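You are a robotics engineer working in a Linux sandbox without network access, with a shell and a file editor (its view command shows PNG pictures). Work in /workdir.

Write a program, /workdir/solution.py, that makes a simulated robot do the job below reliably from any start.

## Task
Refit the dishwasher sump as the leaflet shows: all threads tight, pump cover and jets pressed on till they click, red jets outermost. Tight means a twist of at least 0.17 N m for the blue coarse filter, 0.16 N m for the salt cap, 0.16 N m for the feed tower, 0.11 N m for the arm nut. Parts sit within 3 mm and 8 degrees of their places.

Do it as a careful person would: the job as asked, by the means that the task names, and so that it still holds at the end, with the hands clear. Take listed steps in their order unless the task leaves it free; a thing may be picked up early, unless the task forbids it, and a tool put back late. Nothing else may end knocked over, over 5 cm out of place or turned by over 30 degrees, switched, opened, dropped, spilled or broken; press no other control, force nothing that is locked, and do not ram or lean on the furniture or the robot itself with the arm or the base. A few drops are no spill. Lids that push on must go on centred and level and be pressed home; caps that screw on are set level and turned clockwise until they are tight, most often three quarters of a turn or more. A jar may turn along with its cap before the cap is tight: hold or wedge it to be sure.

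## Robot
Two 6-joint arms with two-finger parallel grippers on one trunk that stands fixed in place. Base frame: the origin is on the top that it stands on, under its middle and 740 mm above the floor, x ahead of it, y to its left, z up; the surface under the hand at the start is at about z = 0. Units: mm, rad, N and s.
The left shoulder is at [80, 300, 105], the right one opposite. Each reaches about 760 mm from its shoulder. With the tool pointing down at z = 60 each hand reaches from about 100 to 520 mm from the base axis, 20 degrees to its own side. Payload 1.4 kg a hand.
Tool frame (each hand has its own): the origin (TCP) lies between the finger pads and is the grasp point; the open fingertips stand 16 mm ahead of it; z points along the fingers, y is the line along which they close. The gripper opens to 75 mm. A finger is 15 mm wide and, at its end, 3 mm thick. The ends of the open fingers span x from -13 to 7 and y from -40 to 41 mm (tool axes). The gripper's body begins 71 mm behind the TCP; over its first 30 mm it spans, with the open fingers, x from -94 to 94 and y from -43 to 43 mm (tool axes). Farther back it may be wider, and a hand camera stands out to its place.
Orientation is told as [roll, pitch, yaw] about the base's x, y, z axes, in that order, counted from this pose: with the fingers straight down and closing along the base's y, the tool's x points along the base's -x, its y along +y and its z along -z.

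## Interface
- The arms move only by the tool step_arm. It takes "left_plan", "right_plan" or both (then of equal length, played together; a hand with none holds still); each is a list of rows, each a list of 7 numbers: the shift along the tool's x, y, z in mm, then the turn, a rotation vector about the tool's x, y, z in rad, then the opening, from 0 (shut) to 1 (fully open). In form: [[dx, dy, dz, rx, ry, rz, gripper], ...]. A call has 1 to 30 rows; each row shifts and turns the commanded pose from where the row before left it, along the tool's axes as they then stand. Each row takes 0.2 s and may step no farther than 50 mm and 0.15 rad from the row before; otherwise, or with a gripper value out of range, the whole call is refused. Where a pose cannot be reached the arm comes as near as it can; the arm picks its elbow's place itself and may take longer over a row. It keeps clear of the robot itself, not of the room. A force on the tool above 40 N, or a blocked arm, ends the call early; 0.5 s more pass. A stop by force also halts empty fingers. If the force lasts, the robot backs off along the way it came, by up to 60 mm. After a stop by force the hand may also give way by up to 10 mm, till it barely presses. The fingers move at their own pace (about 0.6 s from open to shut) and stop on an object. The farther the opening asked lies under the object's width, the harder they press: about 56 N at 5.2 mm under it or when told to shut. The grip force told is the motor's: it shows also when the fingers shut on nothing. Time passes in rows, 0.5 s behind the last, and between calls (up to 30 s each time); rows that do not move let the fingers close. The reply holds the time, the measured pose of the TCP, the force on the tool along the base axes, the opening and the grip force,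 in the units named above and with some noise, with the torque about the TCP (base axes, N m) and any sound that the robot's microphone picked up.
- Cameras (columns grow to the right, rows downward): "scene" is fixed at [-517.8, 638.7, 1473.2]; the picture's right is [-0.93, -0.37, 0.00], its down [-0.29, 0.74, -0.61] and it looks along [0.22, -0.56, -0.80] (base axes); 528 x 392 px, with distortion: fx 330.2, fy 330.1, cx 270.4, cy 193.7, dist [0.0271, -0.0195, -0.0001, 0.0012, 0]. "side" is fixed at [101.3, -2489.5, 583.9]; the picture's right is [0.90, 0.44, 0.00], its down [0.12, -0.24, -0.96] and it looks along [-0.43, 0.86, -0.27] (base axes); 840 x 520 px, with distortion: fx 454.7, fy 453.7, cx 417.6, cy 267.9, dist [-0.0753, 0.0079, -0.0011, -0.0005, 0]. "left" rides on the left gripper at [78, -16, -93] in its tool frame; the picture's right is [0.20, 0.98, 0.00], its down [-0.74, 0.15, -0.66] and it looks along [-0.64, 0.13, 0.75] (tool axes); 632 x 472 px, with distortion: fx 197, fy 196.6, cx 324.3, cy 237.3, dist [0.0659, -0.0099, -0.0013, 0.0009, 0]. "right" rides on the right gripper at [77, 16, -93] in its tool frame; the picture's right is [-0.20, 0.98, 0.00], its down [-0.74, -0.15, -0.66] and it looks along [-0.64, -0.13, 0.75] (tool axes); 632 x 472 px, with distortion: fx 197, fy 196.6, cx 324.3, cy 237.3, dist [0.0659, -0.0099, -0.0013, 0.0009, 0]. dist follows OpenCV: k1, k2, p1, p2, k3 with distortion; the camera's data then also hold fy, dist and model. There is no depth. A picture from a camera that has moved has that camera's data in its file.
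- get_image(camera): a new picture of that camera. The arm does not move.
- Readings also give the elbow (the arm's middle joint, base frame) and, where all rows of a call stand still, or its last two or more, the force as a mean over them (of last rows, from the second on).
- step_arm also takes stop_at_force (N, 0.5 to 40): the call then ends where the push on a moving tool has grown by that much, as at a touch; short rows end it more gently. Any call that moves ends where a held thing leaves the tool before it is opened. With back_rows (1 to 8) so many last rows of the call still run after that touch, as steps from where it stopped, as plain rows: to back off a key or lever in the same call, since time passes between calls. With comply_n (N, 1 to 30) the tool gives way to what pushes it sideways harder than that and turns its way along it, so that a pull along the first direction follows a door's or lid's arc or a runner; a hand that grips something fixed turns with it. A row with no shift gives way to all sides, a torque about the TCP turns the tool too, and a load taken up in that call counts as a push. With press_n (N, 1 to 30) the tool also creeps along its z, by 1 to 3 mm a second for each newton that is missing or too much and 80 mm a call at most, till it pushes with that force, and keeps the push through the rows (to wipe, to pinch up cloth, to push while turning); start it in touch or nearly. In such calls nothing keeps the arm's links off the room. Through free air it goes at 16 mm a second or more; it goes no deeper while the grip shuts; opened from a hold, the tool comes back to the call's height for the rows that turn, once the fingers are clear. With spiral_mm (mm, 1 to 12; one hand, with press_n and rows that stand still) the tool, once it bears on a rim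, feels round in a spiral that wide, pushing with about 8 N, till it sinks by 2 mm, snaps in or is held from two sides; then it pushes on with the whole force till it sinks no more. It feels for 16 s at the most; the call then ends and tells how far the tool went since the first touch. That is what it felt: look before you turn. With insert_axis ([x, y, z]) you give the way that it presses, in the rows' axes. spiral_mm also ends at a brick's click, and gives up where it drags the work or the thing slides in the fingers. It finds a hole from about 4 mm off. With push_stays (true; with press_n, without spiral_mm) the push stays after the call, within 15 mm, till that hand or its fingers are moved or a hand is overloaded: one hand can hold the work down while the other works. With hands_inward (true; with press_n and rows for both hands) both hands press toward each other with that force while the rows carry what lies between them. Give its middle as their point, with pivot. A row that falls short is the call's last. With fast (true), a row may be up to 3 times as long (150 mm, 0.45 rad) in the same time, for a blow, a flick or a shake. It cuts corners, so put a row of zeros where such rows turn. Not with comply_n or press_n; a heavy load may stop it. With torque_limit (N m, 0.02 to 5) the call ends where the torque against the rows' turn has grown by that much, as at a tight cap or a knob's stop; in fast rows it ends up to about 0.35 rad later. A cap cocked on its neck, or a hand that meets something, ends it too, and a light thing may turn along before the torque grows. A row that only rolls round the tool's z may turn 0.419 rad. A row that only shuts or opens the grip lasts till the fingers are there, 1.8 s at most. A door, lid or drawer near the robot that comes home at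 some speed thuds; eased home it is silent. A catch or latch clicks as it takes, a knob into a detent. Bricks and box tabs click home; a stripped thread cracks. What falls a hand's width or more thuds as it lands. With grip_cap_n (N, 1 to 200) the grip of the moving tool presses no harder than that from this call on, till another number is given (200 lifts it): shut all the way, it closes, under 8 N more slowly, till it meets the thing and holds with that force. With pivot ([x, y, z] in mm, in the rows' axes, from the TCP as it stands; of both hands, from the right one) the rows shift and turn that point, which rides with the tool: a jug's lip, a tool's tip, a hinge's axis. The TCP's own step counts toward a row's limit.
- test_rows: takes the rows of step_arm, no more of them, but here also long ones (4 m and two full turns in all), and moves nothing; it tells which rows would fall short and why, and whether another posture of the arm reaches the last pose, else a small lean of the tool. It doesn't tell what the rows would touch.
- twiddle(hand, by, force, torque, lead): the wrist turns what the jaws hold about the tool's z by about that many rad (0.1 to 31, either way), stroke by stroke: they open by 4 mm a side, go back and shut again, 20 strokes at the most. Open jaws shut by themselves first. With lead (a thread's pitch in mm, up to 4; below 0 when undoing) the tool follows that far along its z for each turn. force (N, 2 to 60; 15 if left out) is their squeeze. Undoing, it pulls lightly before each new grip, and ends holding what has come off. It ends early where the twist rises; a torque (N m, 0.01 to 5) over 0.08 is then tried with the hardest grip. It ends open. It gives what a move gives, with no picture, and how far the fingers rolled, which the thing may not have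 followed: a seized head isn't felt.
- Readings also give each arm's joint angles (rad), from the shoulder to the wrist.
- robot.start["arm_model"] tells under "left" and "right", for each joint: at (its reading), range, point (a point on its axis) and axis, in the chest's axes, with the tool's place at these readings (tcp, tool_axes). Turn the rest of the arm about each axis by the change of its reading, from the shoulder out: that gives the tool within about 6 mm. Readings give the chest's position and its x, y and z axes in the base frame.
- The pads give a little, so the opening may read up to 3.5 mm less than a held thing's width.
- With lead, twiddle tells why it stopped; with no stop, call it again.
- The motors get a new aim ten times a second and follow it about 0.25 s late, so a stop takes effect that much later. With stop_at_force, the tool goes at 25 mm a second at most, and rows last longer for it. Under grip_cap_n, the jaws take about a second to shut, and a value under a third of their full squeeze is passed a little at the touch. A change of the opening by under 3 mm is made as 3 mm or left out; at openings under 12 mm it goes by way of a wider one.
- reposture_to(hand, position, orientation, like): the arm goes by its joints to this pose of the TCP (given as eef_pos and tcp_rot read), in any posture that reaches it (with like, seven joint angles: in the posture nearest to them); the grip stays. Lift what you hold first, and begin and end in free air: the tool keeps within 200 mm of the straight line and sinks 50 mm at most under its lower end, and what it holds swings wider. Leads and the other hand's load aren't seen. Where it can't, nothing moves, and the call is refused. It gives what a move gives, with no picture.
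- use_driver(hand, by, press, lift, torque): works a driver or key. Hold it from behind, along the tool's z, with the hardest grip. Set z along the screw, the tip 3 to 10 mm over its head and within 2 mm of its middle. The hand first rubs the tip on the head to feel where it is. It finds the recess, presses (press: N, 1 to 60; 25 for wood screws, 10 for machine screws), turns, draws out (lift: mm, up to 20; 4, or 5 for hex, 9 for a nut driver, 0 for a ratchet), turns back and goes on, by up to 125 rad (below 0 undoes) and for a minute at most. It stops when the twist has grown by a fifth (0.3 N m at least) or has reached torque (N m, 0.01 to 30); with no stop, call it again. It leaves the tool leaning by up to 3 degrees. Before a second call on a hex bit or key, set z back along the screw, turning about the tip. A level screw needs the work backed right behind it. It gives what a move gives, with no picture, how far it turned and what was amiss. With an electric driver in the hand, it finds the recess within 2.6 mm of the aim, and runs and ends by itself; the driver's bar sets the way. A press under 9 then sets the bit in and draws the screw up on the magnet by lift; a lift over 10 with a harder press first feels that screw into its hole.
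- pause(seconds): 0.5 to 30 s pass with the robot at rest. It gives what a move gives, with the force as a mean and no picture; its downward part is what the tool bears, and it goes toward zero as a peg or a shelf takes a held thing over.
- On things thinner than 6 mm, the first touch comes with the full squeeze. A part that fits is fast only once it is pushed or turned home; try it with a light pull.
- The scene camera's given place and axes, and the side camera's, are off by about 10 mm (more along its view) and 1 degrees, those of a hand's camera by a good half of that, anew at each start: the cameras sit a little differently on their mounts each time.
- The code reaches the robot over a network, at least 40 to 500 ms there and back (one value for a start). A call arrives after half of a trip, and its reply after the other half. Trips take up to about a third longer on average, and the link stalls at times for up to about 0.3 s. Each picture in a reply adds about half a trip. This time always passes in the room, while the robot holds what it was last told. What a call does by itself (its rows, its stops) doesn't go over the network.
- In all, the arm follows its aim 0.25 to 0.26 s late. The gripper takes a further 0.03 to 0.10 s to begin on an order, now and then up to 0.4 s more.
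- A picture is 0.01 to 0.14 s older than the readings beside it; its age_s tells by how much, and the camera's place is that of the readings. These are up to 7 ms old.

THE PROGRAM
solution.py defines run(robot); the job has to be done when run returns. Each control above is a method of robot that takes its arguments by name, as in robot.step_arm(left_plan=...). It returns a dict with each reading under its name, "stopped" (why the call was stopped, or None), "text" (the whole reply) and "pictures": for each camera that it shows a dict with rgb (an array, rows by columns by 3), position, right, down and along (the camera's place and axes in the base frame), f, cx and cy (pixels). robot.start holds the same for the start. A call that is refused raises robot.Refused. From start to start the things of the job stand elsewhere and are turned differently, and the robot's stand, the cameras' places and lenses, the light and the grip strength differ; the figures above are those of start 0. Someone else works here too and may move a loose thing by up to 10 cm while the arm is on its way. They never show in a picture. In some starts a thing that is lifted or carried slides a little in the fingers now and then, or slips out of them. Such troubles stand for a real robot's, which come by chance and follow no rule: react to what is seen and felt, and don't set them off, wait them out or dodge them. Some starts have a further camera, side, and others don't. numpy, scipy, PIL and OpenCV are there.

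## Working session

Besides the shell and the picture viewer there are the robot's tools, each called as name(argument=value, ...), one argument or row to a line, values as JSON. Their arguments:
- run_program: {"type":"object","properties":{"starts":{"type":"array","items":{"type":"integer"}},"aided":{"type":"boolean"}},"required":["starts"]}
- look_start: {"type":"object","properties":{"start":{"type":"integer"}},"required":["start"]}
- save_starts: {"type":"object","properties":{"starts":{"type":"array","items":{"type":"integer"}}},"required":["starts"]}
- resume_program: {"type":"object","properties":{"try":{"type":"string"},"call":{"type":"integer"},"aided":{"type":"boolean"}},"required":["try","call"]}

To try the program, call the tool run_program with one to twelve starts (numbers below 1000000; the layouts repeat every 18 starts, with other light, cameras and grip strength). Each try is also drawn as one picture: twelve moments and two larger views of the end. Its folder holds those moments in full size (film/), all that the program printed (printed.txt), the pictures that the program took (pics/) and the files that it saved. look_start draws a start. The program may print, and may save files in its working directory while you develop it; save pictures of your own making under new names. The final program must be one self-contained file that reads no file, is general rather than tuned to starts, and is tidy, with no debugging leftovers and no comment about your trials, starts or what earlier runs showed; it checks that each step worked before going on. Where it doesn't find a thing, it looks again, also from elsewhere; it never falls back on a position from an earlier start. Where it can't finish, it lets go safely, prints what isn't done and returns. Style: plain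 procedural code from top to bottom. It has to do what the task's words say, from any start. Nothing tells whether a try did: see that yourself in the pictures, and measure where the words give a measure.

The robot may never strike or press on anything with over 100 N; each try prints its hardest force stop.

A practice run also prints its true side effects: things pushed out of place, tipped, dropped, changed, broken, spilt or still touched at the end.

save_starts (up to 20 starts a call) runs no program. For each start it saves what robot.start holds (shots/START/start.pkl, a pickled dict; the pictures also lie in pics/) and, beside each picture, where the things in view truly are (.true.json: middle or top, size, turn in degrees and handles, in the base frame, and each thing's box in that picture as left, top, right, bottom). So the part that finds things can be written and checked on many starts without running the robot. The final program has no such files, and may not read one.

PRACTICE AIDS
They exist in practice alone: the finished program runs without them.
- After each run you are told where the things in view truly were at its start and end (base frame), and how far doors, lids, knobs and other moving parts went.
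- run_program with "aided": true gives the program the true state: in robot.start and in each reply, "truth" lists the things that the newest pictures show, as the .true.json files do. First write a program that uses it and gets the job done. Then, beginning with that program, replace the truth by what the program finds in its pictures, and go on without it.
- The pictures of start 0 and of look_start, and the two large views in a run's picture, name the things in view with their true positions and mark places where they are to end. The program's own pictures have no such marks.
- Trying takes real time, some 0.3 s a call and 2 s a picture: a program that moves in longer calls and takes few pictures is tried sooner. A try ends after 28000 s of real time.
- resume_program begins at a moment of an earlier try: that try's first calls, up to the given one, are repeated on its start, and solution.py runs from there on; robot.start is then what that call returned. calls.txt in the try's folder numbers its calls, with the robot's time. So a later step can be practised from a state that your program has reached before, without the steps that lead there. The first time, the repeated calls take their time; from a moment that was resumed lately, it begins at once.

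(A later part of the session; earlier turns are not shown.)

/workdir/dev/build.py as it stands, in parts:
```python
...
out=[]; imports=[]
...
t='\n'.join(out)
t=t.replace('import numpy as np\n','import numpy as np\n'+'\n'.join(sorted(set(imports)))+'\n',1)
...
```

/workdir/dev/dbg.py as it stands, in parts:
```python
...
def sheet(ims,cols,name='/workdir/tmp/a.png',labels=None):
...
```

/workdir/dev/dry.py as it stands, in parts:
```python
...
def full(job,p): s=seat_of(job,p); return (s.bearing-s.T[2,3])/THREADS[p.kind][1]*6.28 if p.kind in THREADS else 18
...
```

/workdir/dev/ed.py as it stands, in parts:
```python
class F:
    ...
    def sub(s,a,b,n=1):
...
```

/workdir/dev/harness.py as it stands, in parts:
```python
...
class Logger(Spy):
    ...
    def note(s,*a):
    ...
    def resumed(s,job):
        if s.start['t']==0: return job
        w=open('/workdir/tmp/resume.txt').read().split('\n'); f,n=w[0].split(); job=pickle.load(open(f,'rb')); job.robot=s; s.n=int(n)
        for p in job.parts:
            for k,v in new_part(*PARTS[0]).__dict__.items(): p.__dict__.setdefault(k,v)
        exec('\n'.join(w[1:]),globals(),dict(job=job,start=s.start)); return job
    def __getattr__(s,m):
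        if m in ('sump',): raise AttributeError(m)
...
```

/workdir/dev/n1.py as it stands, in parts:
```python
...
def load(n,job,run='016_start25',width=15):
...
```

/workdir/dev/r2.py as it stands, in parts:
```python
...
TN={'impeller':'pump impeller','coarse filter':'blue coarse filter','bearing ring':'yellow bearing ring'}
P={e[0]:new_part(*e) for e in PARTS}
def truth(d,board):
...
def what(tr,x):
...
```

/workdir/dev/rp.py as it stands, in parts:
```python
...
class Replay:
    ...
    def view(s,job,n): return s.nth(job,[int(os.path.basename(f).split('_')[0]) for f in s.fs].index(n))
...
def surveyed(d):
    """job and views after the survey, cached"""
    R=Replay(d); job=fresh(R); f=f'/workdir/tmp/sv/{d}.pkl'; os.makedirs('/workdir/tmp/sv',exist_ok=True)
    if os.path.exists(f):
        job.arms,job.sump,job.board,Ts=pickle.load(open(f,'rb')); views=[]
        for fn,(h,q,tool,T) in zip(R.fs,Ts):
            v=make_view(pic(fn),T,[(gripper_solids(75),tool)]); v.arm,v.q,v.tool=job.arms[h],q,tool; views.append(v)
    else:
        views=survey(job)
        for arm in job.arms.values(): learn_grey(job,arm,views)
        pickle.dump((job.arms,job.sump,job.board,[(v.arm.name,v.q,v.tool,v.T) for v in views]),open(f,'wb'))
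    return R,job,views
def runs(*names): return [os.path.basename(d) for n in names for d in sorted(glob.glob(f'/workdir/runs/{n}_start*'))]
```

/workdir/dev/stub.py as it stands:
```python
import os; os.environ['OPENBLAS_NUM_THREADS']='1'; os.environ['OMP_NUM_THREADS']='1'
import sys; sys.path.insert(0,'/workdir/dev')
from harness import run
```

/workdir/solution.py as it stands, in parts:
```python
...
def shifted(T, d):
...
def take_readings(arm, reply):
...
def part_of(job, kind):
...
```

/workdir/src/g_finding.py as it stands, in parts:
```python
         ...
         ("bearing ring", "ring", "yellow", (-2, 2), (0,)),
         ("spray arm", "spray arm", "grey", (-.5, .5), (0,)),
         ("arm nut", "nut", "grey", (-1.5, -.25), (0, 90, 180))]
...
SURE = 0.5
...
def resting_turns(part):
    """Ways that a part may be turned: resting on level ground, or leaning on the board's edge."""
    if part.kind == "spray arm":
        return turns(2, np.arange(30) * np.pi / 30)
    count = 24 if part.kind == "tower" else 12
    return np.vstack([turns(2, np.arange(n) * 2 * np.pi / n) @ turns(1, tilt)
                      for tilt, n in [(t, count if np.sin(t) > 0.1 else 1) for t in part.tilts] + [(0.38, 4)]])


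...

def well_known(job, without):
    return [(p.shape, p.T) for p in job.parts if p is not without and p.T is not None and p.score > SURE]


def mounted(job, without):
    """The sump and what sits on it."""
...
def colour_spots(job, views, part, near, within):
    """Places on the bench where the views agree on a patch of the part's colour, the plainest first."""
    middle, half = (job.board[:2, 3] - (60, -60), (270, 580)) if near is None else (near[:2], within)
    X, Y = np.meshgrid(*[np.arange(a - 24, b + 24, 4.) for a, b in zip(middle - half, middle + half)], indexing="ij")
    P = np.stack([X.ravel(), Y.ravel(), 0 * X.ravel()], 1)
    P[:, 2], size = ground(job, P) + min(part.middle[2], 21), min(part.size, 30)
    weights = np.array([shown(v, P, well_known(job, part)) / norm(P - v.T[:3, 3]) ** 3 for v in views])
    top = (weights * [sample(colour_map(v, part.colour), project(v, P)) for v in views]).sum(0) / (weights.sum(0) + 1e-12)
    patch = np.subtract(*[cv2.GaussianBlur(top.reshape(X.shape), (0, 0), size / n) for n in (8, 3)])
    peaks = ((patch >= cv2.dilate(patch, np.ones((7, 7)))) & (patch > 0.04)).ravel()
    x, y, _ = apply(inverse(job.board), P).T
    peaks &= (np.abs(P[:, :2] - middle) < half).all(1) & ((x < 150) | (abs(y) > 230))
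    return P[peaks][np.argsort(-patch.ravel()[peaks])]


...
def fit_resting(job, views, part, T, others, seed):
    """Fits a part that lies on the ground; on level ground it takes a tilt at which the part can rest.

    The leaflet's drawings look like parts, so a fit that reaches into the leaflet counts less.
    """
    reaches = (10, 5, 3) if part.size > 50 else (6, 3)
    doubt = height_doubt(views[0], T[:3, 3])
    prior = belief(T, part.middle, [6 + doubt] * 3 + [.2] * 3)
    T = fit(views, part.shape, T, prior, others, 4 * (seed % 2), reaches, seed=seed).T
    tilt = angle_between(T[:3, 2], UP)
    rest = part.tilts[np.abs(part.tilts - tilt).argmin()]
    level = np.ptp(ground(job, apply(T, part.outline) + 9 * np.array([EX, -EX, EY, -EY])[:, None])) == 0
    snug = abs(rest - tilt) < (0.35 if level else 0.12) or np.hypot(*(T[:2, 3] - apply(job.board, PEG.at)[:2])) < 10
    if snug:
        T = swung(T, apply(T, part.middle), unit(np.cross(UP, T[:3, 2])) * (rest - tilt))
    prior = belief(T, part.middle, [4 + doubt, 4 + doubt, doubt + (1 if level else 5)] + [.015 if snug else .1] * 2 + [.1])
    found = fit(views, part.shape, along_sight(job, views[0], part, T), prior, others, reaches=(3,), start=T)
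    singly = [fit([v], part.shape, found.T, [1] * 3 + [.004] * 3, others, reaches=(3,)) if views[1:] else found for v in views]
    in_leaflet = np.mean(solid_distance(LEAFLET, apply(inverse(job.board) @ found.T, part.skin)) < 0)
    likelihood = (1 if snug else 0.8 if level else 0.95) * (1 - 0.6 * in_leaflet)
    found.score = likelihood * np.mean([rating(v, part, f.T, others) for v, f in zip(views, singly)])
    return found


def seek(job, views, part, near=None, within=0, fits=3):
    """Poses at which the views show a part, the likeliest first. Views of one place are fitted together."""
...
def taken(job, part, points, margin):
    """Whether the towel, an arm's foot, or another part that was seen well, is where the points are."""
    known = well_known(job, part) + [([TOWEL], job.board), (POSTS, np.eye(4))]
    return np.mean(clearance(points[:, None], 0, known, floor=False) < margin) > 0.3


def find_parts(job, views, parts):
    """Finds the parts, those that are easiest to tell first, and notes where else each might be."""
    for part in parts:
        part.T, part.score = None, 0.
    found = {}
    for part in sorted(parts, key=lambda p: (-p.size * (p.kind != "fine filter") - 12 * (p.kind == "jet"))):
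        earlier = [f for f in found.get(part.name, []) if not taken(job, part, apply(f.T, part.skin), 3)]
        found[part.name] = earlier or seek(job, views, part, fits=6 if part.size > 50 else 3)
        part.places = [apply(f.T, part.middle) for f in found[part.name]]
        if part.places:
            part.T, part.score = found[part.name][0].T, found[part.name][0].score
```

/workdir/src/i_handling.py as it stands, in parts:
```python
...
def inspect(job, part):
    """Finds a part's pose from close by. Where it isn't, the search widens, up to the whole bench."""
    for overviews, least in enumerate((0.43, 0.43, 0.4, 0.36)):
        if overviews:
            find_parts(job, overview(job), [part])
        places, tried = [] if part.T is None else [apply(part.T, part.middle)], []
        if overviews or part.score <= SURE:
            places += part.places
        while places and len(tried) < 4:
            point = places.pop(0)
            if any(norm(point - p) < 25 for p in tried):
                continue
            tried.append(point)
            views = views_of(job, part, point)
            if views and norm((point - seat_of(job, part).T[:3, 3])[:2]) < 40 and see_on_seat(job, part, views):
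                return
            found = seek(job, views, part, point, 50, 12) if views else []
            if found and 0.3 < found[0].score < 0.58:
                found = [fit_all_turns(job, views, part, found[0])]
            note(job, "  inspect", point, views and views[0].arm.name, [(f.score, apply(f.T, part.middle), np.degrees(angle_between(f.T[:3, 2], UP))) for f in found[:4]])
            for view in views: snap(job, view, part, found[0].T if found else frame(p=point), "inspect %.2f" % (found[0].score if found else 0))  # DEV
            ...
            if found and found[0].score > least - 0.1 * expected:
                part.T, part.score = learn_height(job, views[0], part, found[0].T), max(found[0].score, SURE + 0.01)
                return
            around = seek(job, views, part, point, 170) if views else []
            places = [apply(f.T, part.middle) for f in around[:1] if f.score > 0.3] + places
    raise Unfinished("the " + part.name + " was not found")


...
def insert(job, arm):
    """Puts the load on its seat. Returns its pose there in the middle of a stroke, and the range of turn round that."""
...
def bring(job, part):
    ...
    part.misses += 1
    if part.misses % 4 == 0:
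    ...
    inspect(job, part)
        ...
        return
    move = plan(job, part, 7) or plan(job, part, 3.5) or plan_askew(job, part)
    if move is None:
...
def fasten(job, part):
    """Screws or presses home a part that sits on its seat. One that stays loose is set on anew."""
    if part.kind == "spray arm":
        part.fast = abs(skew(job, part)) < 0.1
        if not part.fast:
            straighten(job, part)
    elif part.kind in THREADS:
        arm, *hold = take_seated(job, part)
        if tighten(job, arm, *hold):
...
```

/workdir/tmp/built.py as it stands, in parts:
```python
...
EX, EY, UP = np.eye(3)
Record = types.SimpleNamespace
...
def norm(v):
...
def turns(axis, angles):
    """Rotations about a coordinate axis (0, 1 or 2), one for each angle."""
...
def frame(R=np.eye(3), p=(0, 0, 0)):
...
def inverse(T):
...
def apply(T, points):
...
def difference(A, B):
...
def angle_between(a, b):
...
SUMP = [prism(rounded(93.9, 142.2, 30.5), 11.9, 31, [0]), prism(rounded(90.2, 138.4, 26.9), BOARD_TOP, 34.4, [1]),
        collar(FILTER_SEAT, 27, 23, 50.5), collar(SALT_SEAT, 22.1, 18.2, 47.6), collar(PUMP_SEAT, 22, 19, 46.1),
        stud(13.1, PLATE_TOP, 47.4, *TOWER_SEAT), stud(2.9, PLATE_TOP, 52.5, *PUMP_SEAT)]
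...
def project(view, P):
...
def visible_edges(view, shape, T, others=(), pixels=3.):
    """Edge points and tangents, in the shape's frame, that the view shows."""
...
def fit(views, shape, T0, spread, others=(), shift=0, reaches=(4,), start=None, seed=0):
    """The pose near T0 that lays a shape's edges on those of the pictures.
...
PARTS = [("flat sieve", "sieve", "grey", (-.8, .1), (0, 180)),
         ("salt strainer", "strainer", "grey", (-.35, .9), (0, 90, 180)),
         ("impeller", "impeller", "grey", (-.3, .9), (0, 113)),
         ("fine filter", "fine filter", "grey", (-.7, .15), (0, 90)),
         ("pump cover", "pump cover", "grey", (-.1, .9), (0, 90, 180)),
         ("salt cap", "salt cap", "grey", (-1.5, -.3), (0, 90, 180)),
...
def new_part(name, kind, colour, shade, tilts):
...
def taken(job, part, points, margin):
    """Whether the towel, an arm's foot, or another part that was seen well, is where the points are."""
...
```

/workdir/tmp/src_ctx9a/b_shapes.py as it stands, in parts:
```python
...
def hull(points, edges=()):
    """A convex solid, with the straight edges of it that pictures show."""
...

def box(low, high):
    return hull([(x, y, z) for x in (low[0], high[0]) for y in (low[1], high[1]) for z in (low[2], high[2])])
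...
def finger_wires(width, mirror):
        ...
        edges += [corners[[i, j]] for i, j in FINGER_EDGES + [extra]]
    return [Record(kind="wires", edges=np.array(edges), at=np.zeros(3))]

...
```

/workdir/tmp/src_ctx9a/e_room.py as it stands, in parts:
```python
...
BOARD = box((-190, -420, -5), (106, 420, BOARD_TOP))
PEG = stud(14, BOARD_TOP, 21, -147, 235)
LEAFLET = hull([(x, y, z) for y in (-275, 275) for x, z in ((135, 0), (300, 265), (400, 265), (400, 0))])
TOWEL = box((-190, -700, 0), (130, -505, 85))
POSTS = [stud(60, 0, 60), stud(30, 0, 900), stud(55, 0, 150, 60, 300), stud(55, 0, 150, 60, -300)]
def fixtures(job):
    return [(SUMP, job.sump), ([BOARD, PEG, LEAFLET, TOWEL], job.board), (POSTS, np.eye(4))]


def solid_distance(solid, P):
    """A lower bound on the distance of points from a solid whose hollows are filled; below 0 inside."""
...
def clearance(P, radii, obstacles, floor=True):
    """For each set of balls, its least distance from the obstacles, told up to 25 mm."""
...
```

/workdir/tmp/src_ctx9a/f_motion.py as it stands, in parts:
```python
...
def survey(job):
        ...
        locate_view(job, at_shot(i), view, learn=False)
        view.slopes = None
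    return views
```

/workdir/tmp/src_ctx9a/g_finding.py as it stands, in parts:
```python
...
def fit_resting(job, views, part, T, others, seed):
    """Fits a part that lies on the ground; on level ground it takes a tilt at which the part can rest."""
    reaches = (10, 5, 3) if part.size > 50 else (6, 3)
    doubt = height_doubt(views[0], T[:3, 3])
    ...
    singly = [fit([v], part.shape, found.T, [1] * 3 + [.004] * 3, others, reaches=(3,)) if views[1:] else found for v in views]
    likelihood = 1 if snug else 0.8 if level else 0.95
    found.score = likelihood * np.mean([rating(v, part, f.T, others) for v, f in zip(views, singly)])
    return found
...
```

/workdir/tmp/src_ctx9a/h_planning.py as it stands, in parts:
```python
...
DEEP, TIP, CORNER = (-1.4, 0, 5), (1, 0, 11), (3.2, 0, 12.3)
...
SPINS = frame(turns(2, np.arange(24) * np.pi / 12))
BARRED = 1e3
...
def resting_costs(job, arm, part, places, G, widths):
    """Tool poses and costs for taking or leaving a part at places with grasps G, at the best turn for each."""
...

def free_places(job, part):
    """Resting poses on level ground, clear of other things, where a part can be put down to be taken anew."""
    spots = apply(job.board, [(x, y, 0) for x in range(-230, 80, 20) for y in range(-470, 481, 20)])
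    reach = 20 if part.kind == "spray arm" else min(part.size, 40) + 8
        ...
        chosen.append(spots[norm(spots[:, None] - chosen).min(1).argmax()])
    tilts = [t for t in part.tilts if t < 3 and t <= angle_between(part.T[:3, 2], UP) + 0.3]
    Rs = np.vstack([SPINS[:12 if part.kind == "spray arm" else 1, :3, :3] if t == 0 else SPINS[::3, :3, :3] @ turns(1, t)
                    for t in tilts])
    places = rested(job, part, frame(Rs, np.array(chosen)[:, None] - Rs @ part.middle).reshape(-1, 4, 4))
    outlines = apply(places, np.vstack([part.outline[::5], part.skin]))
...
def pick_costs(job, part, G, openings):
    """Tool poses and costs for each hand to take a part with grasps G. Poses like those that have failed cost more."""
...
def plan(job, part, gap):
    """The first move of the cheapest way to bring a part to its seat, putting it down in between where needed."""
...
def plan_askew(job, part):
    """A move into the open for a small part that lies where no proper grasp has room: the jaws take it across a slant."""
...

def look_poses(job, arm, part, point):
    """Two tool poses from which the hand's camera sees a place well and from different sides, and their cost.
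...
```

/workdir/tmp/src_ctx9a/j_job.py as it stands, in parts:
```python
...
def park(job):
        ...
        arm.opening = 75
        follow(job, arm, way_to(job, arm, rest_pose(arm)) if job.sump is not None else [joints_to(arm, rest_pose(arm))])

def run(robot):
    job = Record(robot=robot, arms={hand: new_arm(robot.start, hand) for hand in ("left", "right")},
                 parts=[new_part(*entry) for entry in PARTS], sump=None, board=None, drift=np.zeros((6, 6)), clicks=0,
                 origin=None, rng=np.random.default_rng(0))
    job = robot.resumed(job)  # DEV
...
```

```bash
cd /workdir; python - <<'E'
import pickle,json,glob
L=pickle.load(open('/workdir/dev/layouts.pkl','rb'))
parts=('pump impeller','flat sieve','fine filter','salt strainer','yellow bearing ring','spray arm','pump cover','blue coarse filter','salt cap','feed tower','arm nut','red jet','green jet')
for k in sorted(L):
    r=[t['centre'][:2] for t in L[k] if 'ring' in t['name']]
    print(k,r,[(t['name'],[int(x) for x in t.get('centre',t.get('top',[]))],[int(x) for x in t.get('size',[])],t.get('yaw')) for t in L[k] if t['name'] not in parts and t['name'] not in('dishwasher sump','beige work board')])
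E
```

```text
0 [] [('red tea towel', [366, -581, 25], [], None)]
1 [[253.0, 195.0]] []
2 [[253.0, 395.0]] [('red tea towel', [366, -431, 25], [], None), ('outlet tee', [346, -286, -231], [73, 42, 106], -90.0), ('brush pot', [178, 535, -242], [54, 54, 84], -90.0), ('sump leaflet', [633, 160, 133], [420, 193, 265], -90.0)]
3 [[253.0, 295.0]] []
4 [[253.0, 295.0]] [('red tea towel', [366, -531, 25], [], None), ('sump leaflet', [633, 60, 133], [420, 193, 265], -90.0)]
5 [[253.0, 395.0]] [('red tea towel', [366, -431, 25], [], None)]
6 [[253.0, 295.0]] [('red tea towel', [366, -531, 25], [], None), ('sump leaflet', [634, 69, 133], [420, 193, 265], -90.0)]
7 [[253.0, 295.0]] [('sump leaflet', [623, 67, 133], [420, 193, 265], -91.0)]
8 [[253.0, 195.0]] []
9 [[253.0, 295.0]] [('red tea towel', [366, -531, 25], [], None)]
10 [[253.0, 395.0]] [('red tea towel', [366, -431, 25], [], None)]
11 [[253.0, 245.0]] [('red tea towel', [366, -581, 25], [], None), ('sump leaflet', [633, 10, 133], [420, 193, 265], -90.0)]
12 [[253.0, 395.0]] [('red tea towel', [366, -431, 25], [], None), ('sump leaflet', [628, 173, 133], [420, 193, 265], -89.0)]
13 [[203.0, 195.0]] [('sump leaflet', [570, -100, 133], [420, 193, 265], -90.0)]
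14 [[253.0, 345.0]] [('red tea towel', [366, -481, 25], [], None), ('outlet tee', [346, -336, -231], [73, 42, 106], -90.0), ('sump leaflet', [633, 103, 133], [420, 193, 265], -91.0)]
15 [[253.0, 345.0]] [('red tea towel', [366, -481, 25], [], None), ('outlet tee', [346, -336, -231], [73, 42, 106], -90.0), ('brush pot', [178, 485, -242], [54, 54, 84], -90.0)]
16 [[253.0, 495.0]] []
17 [[253.0, 495.0]] [('sump leaflet', [620, 260, 133], [420, 193, 265], -90.0)]
```

```bash
cd /workdir/dev; cat > r4.py <<'E'
from rp import *
ims=[]
for d in ['024_start1003','024_start1005']:
    R,job,views=surveyed(d)
    for k in (0,1,6,7):
        v=views[k]; im=v.rgb.copy()
        for x0,col in ((124,(255,0,0)),(137,(0,255,0))):
            c=np.array([(x0,-210,0),(x0,210,0),(x0+134,210,265),(x0+134,-210,265)],float)
            for a,b in zip(c,np.roll(c,1,0)):
                for q in project(v,apply(job.board,np.linspace(a,b,40))): cv2.circle(im,tuple(q.astype(int).tolist()),1,col,-1)
        ims.append(cv2.resize(im,(474,354)))
sheet(ims,4)
E
python r4.py
```

```text
(no output)
```

View /workdir/tmp/a.png

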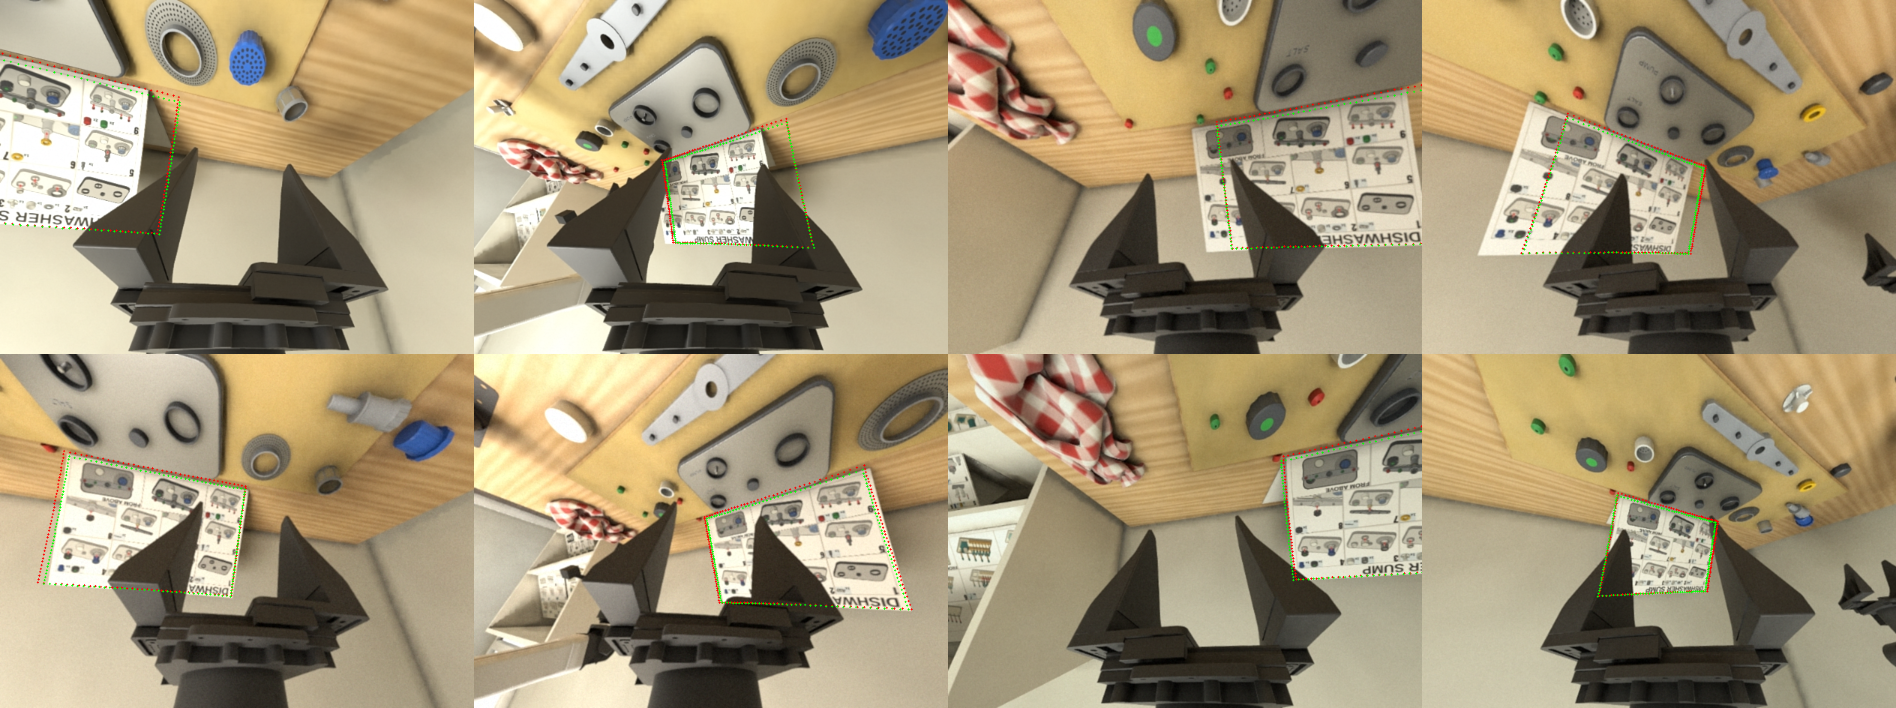

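```bash
cd /workdir/dev; cat > r5.py <<'E'
from rp import *
from multiprocessing import Pool
C=np.array([(0,-210,0),(0,210,0),(134,210,265),(134,-210,265)],float)
FACE=[Record(kind='wires',edges=np.stack([C,np.roll(C,1,0)],1),at=np.array([67.,0,132]))]
def go(d):
    R,job,views=surveyed(d); t=time.process_time()
    others=[(SUMP,job.sump)]
    best=sorted(views,key=lambda v:-len(visible_edges(v,FACE,job.board@frame(p=(132,0,0)),others)[0])*norm(v.T[:3,3]-apply(job.board,(200,0,130))))[:6]
    fs=[fit(best,FACE,job.board@frame(p=(132,y,0)),[8,15,3,.01,.03,.03],others,reaches=(10,5,3)) for y in range(-90,91,30)]
    f=max(fs,key=lambda f:f.score); 
    return '%s L%d %.2f %d %s | %s  %.1fs'%(d,int(d.split('start')[1])%18,f.score,f.count,(difference(inverse(job.board)@f.T,np.eye(4))*(1,1,1,57.3,57.3,57.3)).round(1),' '.join('%.2f'%f.score for f in fs),time.process_time()-t)
if __name__=='__main__':
    with Pool(2) as P: print('\n'.join(P.map(go,runs('020','021','024'),1)))
E
python r5.py
```

```text
020_start55 L1 0.66 560 [138.6   0.9   3.7  -0.2   1.1  -0.3] | 0.38 0.45 0.66 0.66 0.54 0.54 0.47  0.4s
020_start56 L2 0.61 561 [136.6   1.9   5.1  -0.6   2.7  -0.7] | 0.38 0.37 0.39 0.61 0.56 0.45 0.41  0.3s
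020_start57 L3 0.65 556 [127.  -13.5   4.2   0.    1.9   0.4] | 0.46 0.65 0.65 0.65 0.42 0.40 0.38  0.4s
020_start58 L4 0.65 649 [137.3   1.5   4.6  -0.3   3.1  -0.4] | 0.49 0.60 0.65 0.65 0.49 0.42 0.46  0.4s
020_start59 L5 0.64 522 [128.9  17.3   5.   -0.1   1.8   0.3] | 0.39 0.43 0.43 0.64 0.64 0.44 0.46  0.3s
020_start60 L6 0.62 610 [139.6   8.    4.5   0.3   1.1   0.5] | 0.51 0.62 0.62 0.62 0.61 0.40 0.41  0.4s
020_start61 L7 0.65 531 [127.4  10.    4.1  -0.2   3.2  -1.5] | 0.47 0.47 0.65 0.65 0.45 0.39 0.44  0.4s
020_start62 L8 0.62 646 [130.5 -44.3   7.3  -0.7   2.6  -1.1] | 0.42 0.62 0.62 0.60 0.46 0.46 0.43  0.4s
020_start66 L12 0.66 548 [131.3  13.5   5.3  -0.3   2.9   0.4] | 0.43 0.38 0.64 0.66 0.66 0.38 0.39  0.3s
020_start68 L14 0.65 537 [136.5  -4.6   5.3  -0.3   2.8  -0.8] | 0.40 0.65 0.65 0.65 0.41 0.47 0.49  0.3s
020_start69 L15 0.65 581 [126.3   6.6   6.9   0.6   2.8  -0.2] | 0.47 0.40 0.65 0.65 0.46 0.46 0.42  0.4s
020_start70 L16 0.68 446 [133.8  -0.9   7.4   0.6   3.1   1.1] | 0.43 0.40 0.68 0.68 0.53 0.48 0.52  0.3s
021_start54 L0 0.67 620 [132.2  -8.1   4.5  -0.1   1.2  -0.4] | 0.41 0.44 0.67 0.67 0.53 0.45 0.43  0.4s
021_start63 L9 0.60 611 [126.8  -5.4   4.1   0.2   1.3  -0.7] | 0.46 0.44 0.60 0.60 0.44 0.36 0.38  0.4s
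021_start64 L10 0.69 542 [135.1  -1.3   6.4   0.6   2.9   1. ] | 0.41 0.45 0.69 0.69 0.50 0.45 0.56  0.3s
021_start65 L11 0.68 577 [137.4  -0.5   4.6   0.1   1.9   0.1] | 0.44 0.42 0.68 0.68 0.50 0.50 0.42  0.4s
021_start67 L13 0.63 565 [125.  -61.1   4.4  -0.8   2.2  -0.2] | 0.63 0.63 0.45 0.41 0.38 0.37 0.34  0.4s
021_start71 L17 0.67 454 [122.8  -1.    7.2   0.6   2.7   0.9] | 0.35 0.46 0.67 0.67 0.50 0.41 0.45  0.3s
021_start73 L1 0.65 587 [137.3   1.5   4.7  -0.2   3.4  -0.2] | 0.42 0.47 0.65 0.64 0.52 0.54 0.48  0.4s
021_start76 L4 0.58 644 [138.   -1.3   4.3   0.2   1.    0.4] | 0.48 0.58 0.58 0.58 0.47 0.47 0.38  0.4s
021_start77 L5 0.68 516 [127.3  14.8   6.4   0.7   2.8   1.5] | 0.45 0.43 0.64 0.65 0.68 0.48 0.54  0.3s
021_start79 L7 0.60 561 [126.4  10.4   5.6  -0.5   3.3  -1.9] | 0.42 0.44 0.60 0.60 0.42 0.40 0.41  0.4s
021_start84 L12 0.66 521 [129.8   9.5   7.    0.9   2.8   2.1] | 0.32 0.37 0.57 0.66 0.66 0.45 0.41  0.3s
021_start87 L15 0.67 645 [126.5   6.8   6.2   0.6   2.9  -0.3] | 0.48 0.45 0.67 0.67 0.44 0.46 0.51  0.4s
024_start1000 L10 0.68 553 [135.3  -1.1   6.3   0.5   2.7   0.8] | 0.39 0.44 0.68 0.68 0.46 0.43 0.48  0.4s
024_start1001 L11 0.71 577 [137.9   0.4   4.1  -0.1   1.4  -0.1] | 0.47 0.71 0.71 0.71 0.53 0.46 0.46  0.4s
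024_start1002 L12 0.66 515 [130.2  10.4   6.8   0.5   2.7   1.9] | 0.33 0.33 0.66 0.63 0.63 0.40 0.44  0.3s
024_start1003 L13 0.61 608 [124.7 -63.1   4.7   0.2   3.1   1. ] | 0.61 0.57 0.43 0.39 0.37 0.40 0.30  0.4s
024_start1004 L14 0.64 504 [136.9  -4.4   4.8  -0.3   2.7  -1. ] | 0.39 0.61 0.64 0.64 0.47 0.45 0.50  0.3s
024_start1005 L15 0.63 642 [126.7   6.5   6.2   0.5   2.8  -0.3] | 0.47 0.40 0.62 0.63 0.45 0.40 0.46  0.4s
024_start1006 L16 0.66 468 [135.3  -1.1   6.6   0.5   2.7   0.9] | 0.40 0.56 0.66 0.65 0.56 0.51 0.53  0.3s
024_start1007 L17 0.63 448 [124.2  -0.1   5.2   0.1   1.6   0.3] | 0.39 0.50 0.63 0.63 0.52 0.47 0.41  0.3s
024_start1008 L0 0.68 548 [132.   -7.9   5.   -0.    1.7  -0.4] | 0.39 0.39 0.68 0.68 0.68 0.42 0.41  0.4s
024_start1009 L1 0.62 629 [138.7   1.4   3.5  -0.1   0.9  -0.2] | 0.44 0.45 0.62 0.62 0.53 0.55 0.51  0.4s
024_start1010 L2 0.63 525 [136.9   2.1   5.3  -0.4   2.6  -0.5] | 0.37 0.42 0.63 0.62 0.40 0.42 0.46  0.3s
024_start1011 L3 0.63 585 [127.4 -13.4   3.9   0.1   1.8   0.4] | 0.43 0.44 0.63 0.63 0.45 0.36 0.40  0.4s
```

```bash
cd /workdir; cp -r src tmp/src_ctx10_before; cat dev/ed.py; python - <<'E'
import sys; sys.path.insert(0,'dev')
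from ed import F
f=F('src/b_shapes.py')
f.sub('''def box(low, high):''','''def wires(edges):
    """Edges that hide nothing."""
    return Record(kind="wires", edges=np.array(edges, float), at=np.zeros(3))


def box(low, high):''')
f.sub('''    return [Record(kind="wires", edges=np.array(edges), at=np.zeros(3))]''','''    return [wires(edges)]''')
f=F('src/e_room.py')
f.sub('''LEAFLET = hull([(x, y, z) for y in (-275, 275) for x, z in ((135, 0), (300, 265), (400, 265), (400, 0))])
''','''LEAFLET = hull([(x, y, z) for y in (-216, 216) for x, z in ((-3, 0), (145, 265), (200, 265), (200, 0))])
''')
f.sub('''    return [(SUMP, job.sump), ([BOARD, PEG, LEAFLET, TOWEL], job.board), (POSTS, np.eye(4))]
''','''    return [(SUMP, job.sump), ([BOARD, PEG, TOWEL], job.board), ([LEAFLET], job.leaflet), (POSTS, np.eye(4))]


def find_leaflet(job, views):
    """The leaflet leans behind the sump; its outline tells where."""
    corners = np.array([(0, -210, 5), (0, 210, 5), (145, 210, 265), (145, -210, 265)])
    face, others = [wires(np.stack([corners, np.roll(corners, 1, 0)], 1))], [(SUMP, job.sump)]
    places = job.board @ frame(p=[(132, y, 0) for y in range(-120, 121, 30)])
    views = sorted(views, key=lambda v: -len(visible_edges(v, face, places[4], others)[0]) * norm(v.T[:3, 3] - places[4, :3, 3]))
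    return max((fit(views[:6], face, T, [8, 15, 2, .01, .02, .03], others, reaches=(10, 5, 3)) for T in places),
               key=lambda f: f.score).T
''')
f=F('src/f_motion.py')
f.sub('''        view.slopes = None
    return views''','''        view.slopes = None
    job.leaflet = find_leaflet(job, views)
    return views''')
f=F('src/j_job.py')
f.sub('''sump=None, board=None, drift=np.zeros((6, 6)), clicks=0,
                 origin=None, rng''','''sump=None, board=None, leaflet=None,
                 drift=np.zeros((6, 6)), clicks=0, origin=None, rng''')
f.sub("if job.sump is not None else [joints_to","if job.leaflet is not None else [joints_to")
f=F('src/g_finding.py')
f.sub('''("spray arm", "spray arm", "grey", (-.5, .5), (0,)),''','''("spray arm", "spray arm", "grey", (-.5, .5), (0, 90)),''')
f.sub('''        return turns(2, np.arange(30) * np.pi / 30)
''','''        Rs = turns(2, np.arange(60) * np.pi / 30)
        return np.vstack([Rs[:30], Rs @ turns(0, np.pi / 2)]) if part.setbacks else Rs[:30]
''')
f.sub('''def well_known(job, without):
    return [(p.shape, p.T) for p in job.parts if p is not without and p.T is not None and p.score > SURE]
''','''def well_known(job, without):
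    """The leaflet, whose drawings look like parts, and the parts that were seen well."""
    parts = [(p.shape, p.T) for p in job.parts if p is not without and p.T is not None and p.score > SURE]
    return [([LEAFLET], job.leaflet)] + parts
''')
f.sub('''    x, y, _ = apply(inverse(job.board), P).T
    peaks &= (np.abs(P[:, :2] - middle) < half).all(1) & ((x < 150) | (abs(y) > 230))
''','''    peaks &= (np.abs(P[:, :2] - middle) < half).all(1)
''')
f.sub('''    """Fits a part that lies on the ground; on level ground it takes a tilt at which the part can rest.

    The leaflet's drawings look like parts, so a fit that reaches into the leaflet counts less.
    """
''','''    """Fits a part that lies on the ground; on level ground it takes a tilt at which the part can rest."""
''')
f.sub('''    in_leaflet = np.mean(solid_distance(LEAFLET, apply(inverse(job.board) @ found.T, part.skin)) < 0)
    likelihood = (1 if snug else 0.8 if level else 0.95) * (1 - 0.6 * in_leaflet)
''','''    likelihood = 1 if snug else 0.8 if level else 0.95
''')
f.sub('''"""Whether the towel, an arm's foot, or another part that was seen well, is where the points are."""''','''"""Whether something else that is known is where the points are."""''')
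s=open('src/g_finding.py').read(); a=s.index('def find_parts')
s=s[:a]+'''def share_out(offers):
    """Chooses at most one of each part's fits, so that no two overlap and their scores add up to the most."""
    fits = [(part, f) for part, found in offers for f in found]
    middles = np.reshape([apply(f.T, part.middle) for part, f in fits], (-1, 1, 3))
    overlap = np.array([clearance(middles, 0, [(part.shape, f.T)], floor=False) < 3 for part, f in fits])
    overlap, choices = overlap + overlap.T, [[]]
    for part, _ in offers:
        choices += [chosen + [i] for chosen in choices for i in range(len(fits))
                    if fits[i][0] is part and not overlap[i, chosen].any()]
        choices = sorted(choices, key=lambda chosen: -sum(fits[i][1].score for i in chosen))[:100]
    return [fits[i] for i in choices[0]]


def find_parts(job, views, parts):
    """Finds the parts, those that are easiest to tell first, and notes where else each might be."""
    for part in parts:
        part.T, part.score = None, 0.
    found = {}
    for part in sorted(parts, key=lambda p: -p.size):
        if part.name not in found:
            fits = seek(job, views, part, fits=6 if part.size > 50 else 3)
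            middles = np.reshape([apply(f.T, part.middle) for f in fits], (-1, 3))
            found[part.name] = [f for i, f in enumerate(fits) if (norm(middles[:i] - middles[i]) > 12).all()][:6]
            if fits and fits[0].score > SURE + 0.13:
                part.T, part.score = fits[0].T, fits[0].score
    for part in parts:
        part.T, part.score, part.places = None, 0., [apply(f.T, part.middle) for f in found[part.name]]
    for part, f in share_out([(part, found[part.name]) for part in parts]):
        part.T, part.score = f.T, f.score
'''
open('src/g_finding.py','w').write(s)
E
git diff --no-index --stat tmp/src_ctx10_before src | tail -8
```

```text
class F:
    def __init__(s,f): s.p='/workdir/'+f; s.s=open(s.p).read()
    def sub(s,a,b,n=1):
        assert s.s.count(a)==n,(s.p,a,s.s.count(a)); s.s=s.s.replace(a,b); s.w(); return s
    def between(s,a,b,new):
        i=s.s.index(a); j=s.s.index(b,i) if b else len(s.s); s.s=s.s[:i]+new+s.s[j:]; s.w(); return s
    def w(s): open(s.p,'w').write(s.s)bash: git: command not found
```

```bash
cd /workdir; python - <<'E'
import sys; sys.path.insert(0,'dev')
from ed import F
f=F('src/g_finding.py')
f.sub('''sorted(parts, key=lambda p: -p.size):''','''sorted(parts, key=lambda p: -p.size * (p.kind != "fine filter") - 12 * (p.kind == "jet")):''')
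f=F('dev/rp.py')
f.sub("    return R,job,views\ndef runs","    job.leaflet=find_leaflet(job,views)\n    return R,job,views\ndef runs")
E
cd dev; cat > r6.py <<'E'
from r2 import *
from multiprocessing import Pool
def go(d):
    R,job,views=surveyed(d); t=time.process_time(); find_parts(job,views,job.parts); tr=truth(d,job.board); out=[]
    for p in job.parts:
        n=TN.get(p.name,p.name)
        if not any(t[0]==n for t in tr): continue
        w='none' if p.T is None else what(tr,apply(p.T,p.middle))
        if w!=n: out.append('%s->%s %.2f (true among places: %s)'%(p.name,w,p.score,[i for i,x in enumerate(p.places) if what(tr,x)==n]))
    print(d,'%.0fs'%(time.process_time()-t),'min %.2f'%min(p.score for p in job.parts),out,flush=True)
if __name__=='__main__':
    with Pool(2) as P: P.map(go,runs('024','019','020','021')[::1],1)
E
nohup python r6.py > ../tmp/r6.log 2>&1 &
sleep 200; cat ../tmp/r6.log
```

```text
024_start1001 34s min 0.64 []
024_start1000 35s min 0.49 []
024_start1002 34s min 0.43 []
024_start1003 34s min 0.44 []
024_start1004 34s min 0.41 ['impeller->- 0.43 (true among places: [2])']
024_start1005 35s min 0.42 ['green jet->- 0.67 (true among places: [0])']
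024_start1007 34s min 0.42 []
024_start1006 36s min 0.43 []
024_start1008 35s min 0.45 []
024_start1009 35s min 0.56 []
```

```bash
cd /workdir; python - <<'E'
import sys; sys.path.insert(0,'dev')
from ed import F
f=F('src/h_planning.py')
f.sub('''def free_places(job, part):
    """Resting poses on level ground, clear of other things, where a part can be put down to be taken anew."""
''','''def on_its_edge(part):
    return part.kind == "spray arm" and abs(part.T[2, 1]) > 0.7


def free_places(job, part):
    """Resting poses on level ground, clear of other things, where a part can be put down to be taken anew.

    The spray arm, if it stands on its edge, is put down aslant, so that it tips over the right way up.
    """
''')
f.sub('''    tilts = [t for t in part.tilts if t < 3 and t <= angle_between(part.T[:3, 2], UP) + 0.3]
    Rs = np.vstack([SPINS[:12 if part.kind == "spray arm" else 1, :3, :3] if t == 0 else SPINS[::3, :3, :3] @ turns(1, t)
                    for t in tilts])
''','''    if part.kind == "spray arm":
        Rs = SPINS[::2, :3, :3] @ turns(0, 1.) if on_its_edge(part) else SPINS[:12, :3, :3]
    else:
        tilts = [t for t in part.tilts if t < 3 and t <= angle_between(part.T[:3, 2], UP) + 0.3]
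        Rs = np.vstack([SPINS[::3 if t else 24, :3, :3] @ turns(1, t) for t in tilts])
''')
f.sub('''def look_poses(job''','''def plan_tipping(job, part):
    """A move into the open for the spray arm on its edge: the jaws take the faces of its hub."""
    R = (turns(2, np.radians(range(-45, 46, 15)))[:, None] @ turns(0, np.radians([90, -90]))).reshape(-1, 3, 3)
    G, openings, places = frame(R, 9.2 * UP - R @ (TIP + 15 * UP)), np.full(len(R), 33.), free_places(job, part)
    if not len(places):
        return None
    picks, costs = pick_costs(job, part, G, openings)
    stops = np.stack([resting_costs(job, arm, part, places, G, openings)[1] for arm in job.arms.values()], 1)
    total = costs + stops + norm(places[:, :3, 3] - part.T[:3, 3])[:, None, None] / 300 + abs(R[:, 0, 2])
    i, k, g = np.unravel_index(total.argmin(), total.shape)
    note(job, "  tipping", k, total[i, k, g], len(places), places[i, :3, 3], picks[k, g, :3, :3])
    if total[i, k, g] < BARRED:
        return Record(arm=list(job.arms.values())[k], hand=k, pick=picks[k, g], width=18.4, opening=33., place=places[i])


def look_poses(job''')
f=F('src/i_handling.py')
f.sub('''plan(job, part, 3.5) or plan_askew(job, part)''','''plan(job, part, 3.5) or (plan_tipping if on_its_edge(part) else plan_askew)(job, part)''')
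f.sub('''    """Finds a part's pose from close by. Where it isn't, the search widens, up to the whole bench."""
    for overviews, least in enumerate((0.43, 0.43, 0.4, 0.36)):
        if overviews:
''','''    """Finds a part's pose from close by.

    Where it isn't, the search widens: to the whole bench, and then to the places that other parts hold on little evidence.
    """
    loose = [other for other in job.parts if other is not part and not other.seated and other.T is not None]
    for overviews, least in enumerate((0.43, 0.43, 0.4, 0.36)):
        for other in loose * (overviews == 2):
            other.score *= 0.8
        if overviews:
''')
f.sub('''max(found[0].score, SURE + 0.01)
                return
''','''max(found[0].score, SURE + 0.01)
                for other in loose:
                    if taken(job, other, apply(other.T, other.skin), 3):
                        other.T, other.score = None, 0.
                return
''')
f=F('dev/harness.py')
f.sub("        exec('\\n'.join(w[1:])","        for p in job.parts: p.tilts=[new_part(*e) for e in PARTS if e[0]==p.name][0].tilts\n        exec('\\n'.join(w[1:])")
E
cat tmp/r6.log; grep -n "KEEP\|PART\|SETBACK" runs/024_start1010/log.txt | tail -8 | cut -c1-150; grep -n "KEEP\|PART\|SETBACK" runs/024_start1005/log.txt | tail -12| cut -c1-150; sed -n 420,445p runs/024_start1010/calls.txt | cut -c1-150
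```

```text
024_start1001 34s min 0.64 []
024_start1000 35s min 0.49 []
024_start1002 34s min 0.43 []
024_start1003 34s min 0.44 []
024_start1004 34s min 0.41 ['impeller->- 0.43 (true among places: [2])']
024_start1005 35s min 0.42 ['green jet->- 0.67 (true among places: [0])']
024_start1007 34s min 0.42 []
024_start1006 36s min 0.43 []
024_start1008 35s min 0.45 []
024_start1009 35s min 0.56 []
024_start1011 35s min 0.54 []
024_start1010 36s min 0.52 []
019_start21 34s min 0.53 []
019_start24 36s min 0.25 ['feed tower->- 0.25 (true among places: [])']
270:KEEP 301
271:PART feed tower call 301 t 469.70 wall 1543.50 cpu 75.21 MB 315
352:KEEP 397
353:PART bearing ring call 397 t 671.30 wall 1995.67 cpu 88.37 MB 315
388:KEEP 424
389:PART spray arm call 424 t 702.50 wall 2051.01 cpu 91.03 MB 315
407:SETBACK spray arm it slipped out of the fingers
532:PART end call 575 t 1082.40 wall 2652.12 cpu 261.99 MB 318
549:PART green jet call 612 t 1237.20 wall 3261.54 cpu 106.47 MB 316
588:KEEP 645
589:PART spray arm call 645 t 1285.20 wall 3364.51 cpu 109.83 MB 316
590:PART green jet call 645 t 1285.20 wall 3364.51 cpu 109.83 MB 316
631:KEEP 678
632:PART spray arm call 678 t 1337.30 wall 3478.59 cpu 113.47 MB 316
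633:PART red jet call 678 t 1337.30 wall 3478.59 cpu 113.47 MB 316
672:KEEP 704
673:PART spray arm call 704 t 1377.90 wall 3570.72 cpu 118.80 MB 316
674:PART red jet call 704 t 1377.90 wall 3570.72 cpu 118.80 MB 316
690:SETBACK red jet it slipped out of the fingers
768:PART end call 816 t 1590.30 wall 3884.68 cpu 155.69 MB 316
420 699.2 s step_arm
421 700.0 s step_arm
422 701.2 s step_arm
423 702.5 s step_arm
424 702.5 s get_image
425 706.8 s step_arm
426 712.0 s step_arm
427 712.1 s get_image
428 714.5 s step_arm
429 714.7 s get_image
430 723.8 s step_arm
431 729.3 s step_arm
432 729.5 s get_image
433 731.1 s step_arm
434 731.2 s get_image
435 732.2 s step_arm
436 734.0 s step_arm
437 735.2 s step_arm
438 735.3 s get_image
439 738.0 s step_arm
440 739.2 s step_arm
441 740.4 s step_arm
442 745.4 s step_arm
443 745.5 s get_image
444 748.3 s step_arm
445 748.4 s get_image
```

```bash
cd /workdir; sed -n 389,412p runs/024_start1010/log.txt | cut -c1-230; cat > tmp/resume.txt <<'E'
/workdir/runs/024_start1010/job424.pkl 441
for arm in job.arms.values(): take_readings(arm,start); arm.aim=arm.q; arm.aim_checks=0; arm.opening=start[arm.name+'_gripper_width']
job.leaflet=job.board@frame(p=(137,2,0))
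p=part_of(job,'spray arm'); p.setbacks=1; p.score=0.; p.places=[]; p.T=shifted(p.T,(60,0,0))
E
cp dev/stub.py solution.py
```

```text
PART spray arm call 424 t 702.50 wall 2051.01 cpu 91.03 MB 315
    sump 0 112 0.68 [0.2 1.0 0.1]
    sump 0 97 0.77 [1.0 1.1 0.2]
  inspect [249.4 166.2 24.2] right ((0.85 [251.9 168.7 21.5] 0.48) (0.85 [251.9 168.7 21.5] 0.47) (0.84 [251.9 168.7 21.5] 0.48) (0.84 [251.9 168.7 21.5] 0.48))
      #80 p91 inspect 0.85: mine-true [0.0 1.1 -2.5] true [246.0, 160.0, 24.0] tilt 0 yaw -90.0 [11.0, 36.0]
      #81 p91 inspect 0.85: mine-true [0.0 1.1 -2.5] true [246.0, 160.0, 24.0] tilt 0 yaw -90.0 [11.0, 36.0]
  plan left 4.44 lean 30.00 46.20 joints (-0.42 -0.22 2.41 0.75 0.51 1.11) False
    sump 0 83 0.50 [0.9 0.4 0.2]
  again [-1.0 -3.0 1.1] 0.60 290 0.74
      #82 p92 again 0.60: mine-true [-0.9 -1.1 -1.0] true [246.0, 160.0, 24.0] tilt 0 yaw -90.0 [11.0, 36.0]
    sump 0 44 0.47 [0.9 0.4 0.2]
  again [-0.1 0.9 0.8] 0.65 382 0.62
      #83 p93 again 0.65: mine-true [-1.1 -0.3 -0.3] true [246.0, 160.0, 24.0] tilt 0 yaw -90.0 [11.0, 36.0]
  grip left miss [0.2 0.3 -0.2] width 45.00 46.20 F [1.2 0.3 1.4]
    sump 0 66 0.65 [0.9 0.4 0.2]
  load [0.4 -0.4 1.9 0.5 0.2 -0.3] 0.67 359 y -0.36
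      #84 p94 load 0.67: mine-true [-0.2 -0.8 -0.3] true [244.0, 172.0, 61.0] tilt 0 yaw -90.0 [48.0, 74.0]
  ! 439 t 738.0 stopped in row 5 (left hand): the held thing left the tool; the commanded pose is now the measured one
SETBACK spray arm it slipped out of the fingers
    sump 0 83 0.64 [0.3 -0.5 0.1]
    sump 0 110 0.65 [0.4 -0.4 0.1]
    sump 0 107 0.59 [0.3 -0.4 0.1]
    sump 0 118 0.59 [0.3 -0.5 0.1]
  inspect [348.2 162.7 49.4] left ((0.18 [365.0 160.6 62.5] 8.59) (0.18 [370.6 158.9 44.5] 0.05) (0.17 [368.0 156.8 47.0] 0.25) (0.17 [366.0 162.6 44.2] 0.26))
```

resume_program(
  try="024_start1010",
  call=441,
  aided=true,
)

```text
start 1010: the program ran to its end; ended at 1400 s after 362 calls; force stops 0; side effects: none; picture: runs/025_start1010/film.png
truly, at the start (base frame, mm): pump impeller middle [172.0, 42.0, 14.0], turned -60.0 degrees; flat sieve middle [457.0, 384.0, 19.0], turned -167.0 degrees; fine filter middle [409.0, 556.0, 32.0], turned 12.0 degrees; salt strainer middle [301.0, -32.0, 24.0], turned -158.0 degrees; yellow bearing ring middle [253.0, 395.0, 26.0], turned -90.0 degrees; spray arm middle [246.0, 160.0, 24.0], turned -90.0 degrees; pump cover middle [194.0, -142.0, 23.0], turned -112.0 degrees; blue coarse filter middle [323.0, 541.0, 37.0], turned -46.0 degrees; salt cap middle [442.0, -273.0, 22.0], turned -70.0 degrees; feed tower middle [356.0, 422.0, 28.0], turned -21.0 degrees; arm nut middle [181.0, 375.0, 10.0], turned -178.0 degrees; green jet middle [306.0, -180.0, 20.0], turned -93.0 degrees; green jet middle [461.0, -196.0, 20.0], turned 93.0 degrees; red jet middle [497.0, -106.0, 20.0], turned 113.0 degrees; red tea towel middle [366.0, -431.0, 25.0], its own corners [[510.0, -447.0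, 1.0], [363.0, -367.0, 3.0], [269.0, -510.0, 1.0], [381.0, -502.0, 1.0]], 21% lying open; outlet tee middle [346.0, -286.0, -231.0], turned -90.0 degrees
truly, at the end (base frame, mm): flat sieve middle [382.0, 241.0, 43.0], turned 170.0 degrees; fine filter middle [382.0, 241.0, 56.0], turned -34.0 degrees; salt strainer middle [435.0, 60.0, 48.0], turned -141.0 degrees; yellow bearing ring middle [422.0, 159.0, 102.0], turned -156.0 degrees; spray arm middle [422.0, 159.0, 119.0], turned 90.0 degrees; pump cover middle [348.0, 108.0, 52.0], turned -82.0 degrees; blue coarse filter middle [382.0, 242.0, 63.0], turned -30.0 degrees; salt cap middle [436.0, 60.0, 51.0], turned 80.0 degrees; feed tower middle [422.0, 160.0, 87.0], turned -146.0 degrees; arm nut middle [422.0, 160.0, 135.0], turned 142.0 degrees; red jet middle [422.0, 34.0, 131.0], turned 134.0 degrees; green jet middle [422.0, 91.0, 131.0], turned -56.0 degrees; green jet middle [422.0, 227.0, 131.0], turned 133.0 degrees; red jet middle [422.0, 284.0, 131.0], turned 158.0 degrees; red tea towel middle [366.0, -431.0, 25.0], its own corners [[510.0, -447.0, 1.0], [363.0, -367.0, 3.0], [269.0, -510.0, 1.0], [381.0, -502.0, 1.0]], 21% lying open; beige work board middle [358.0, 160.0, 11.0], turned -90.0 degrees
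The sump is refitted. Twists in N m: salt cap 0.73, coarse filter 0.89, feed tower 0.46, arm nut 0.46
```

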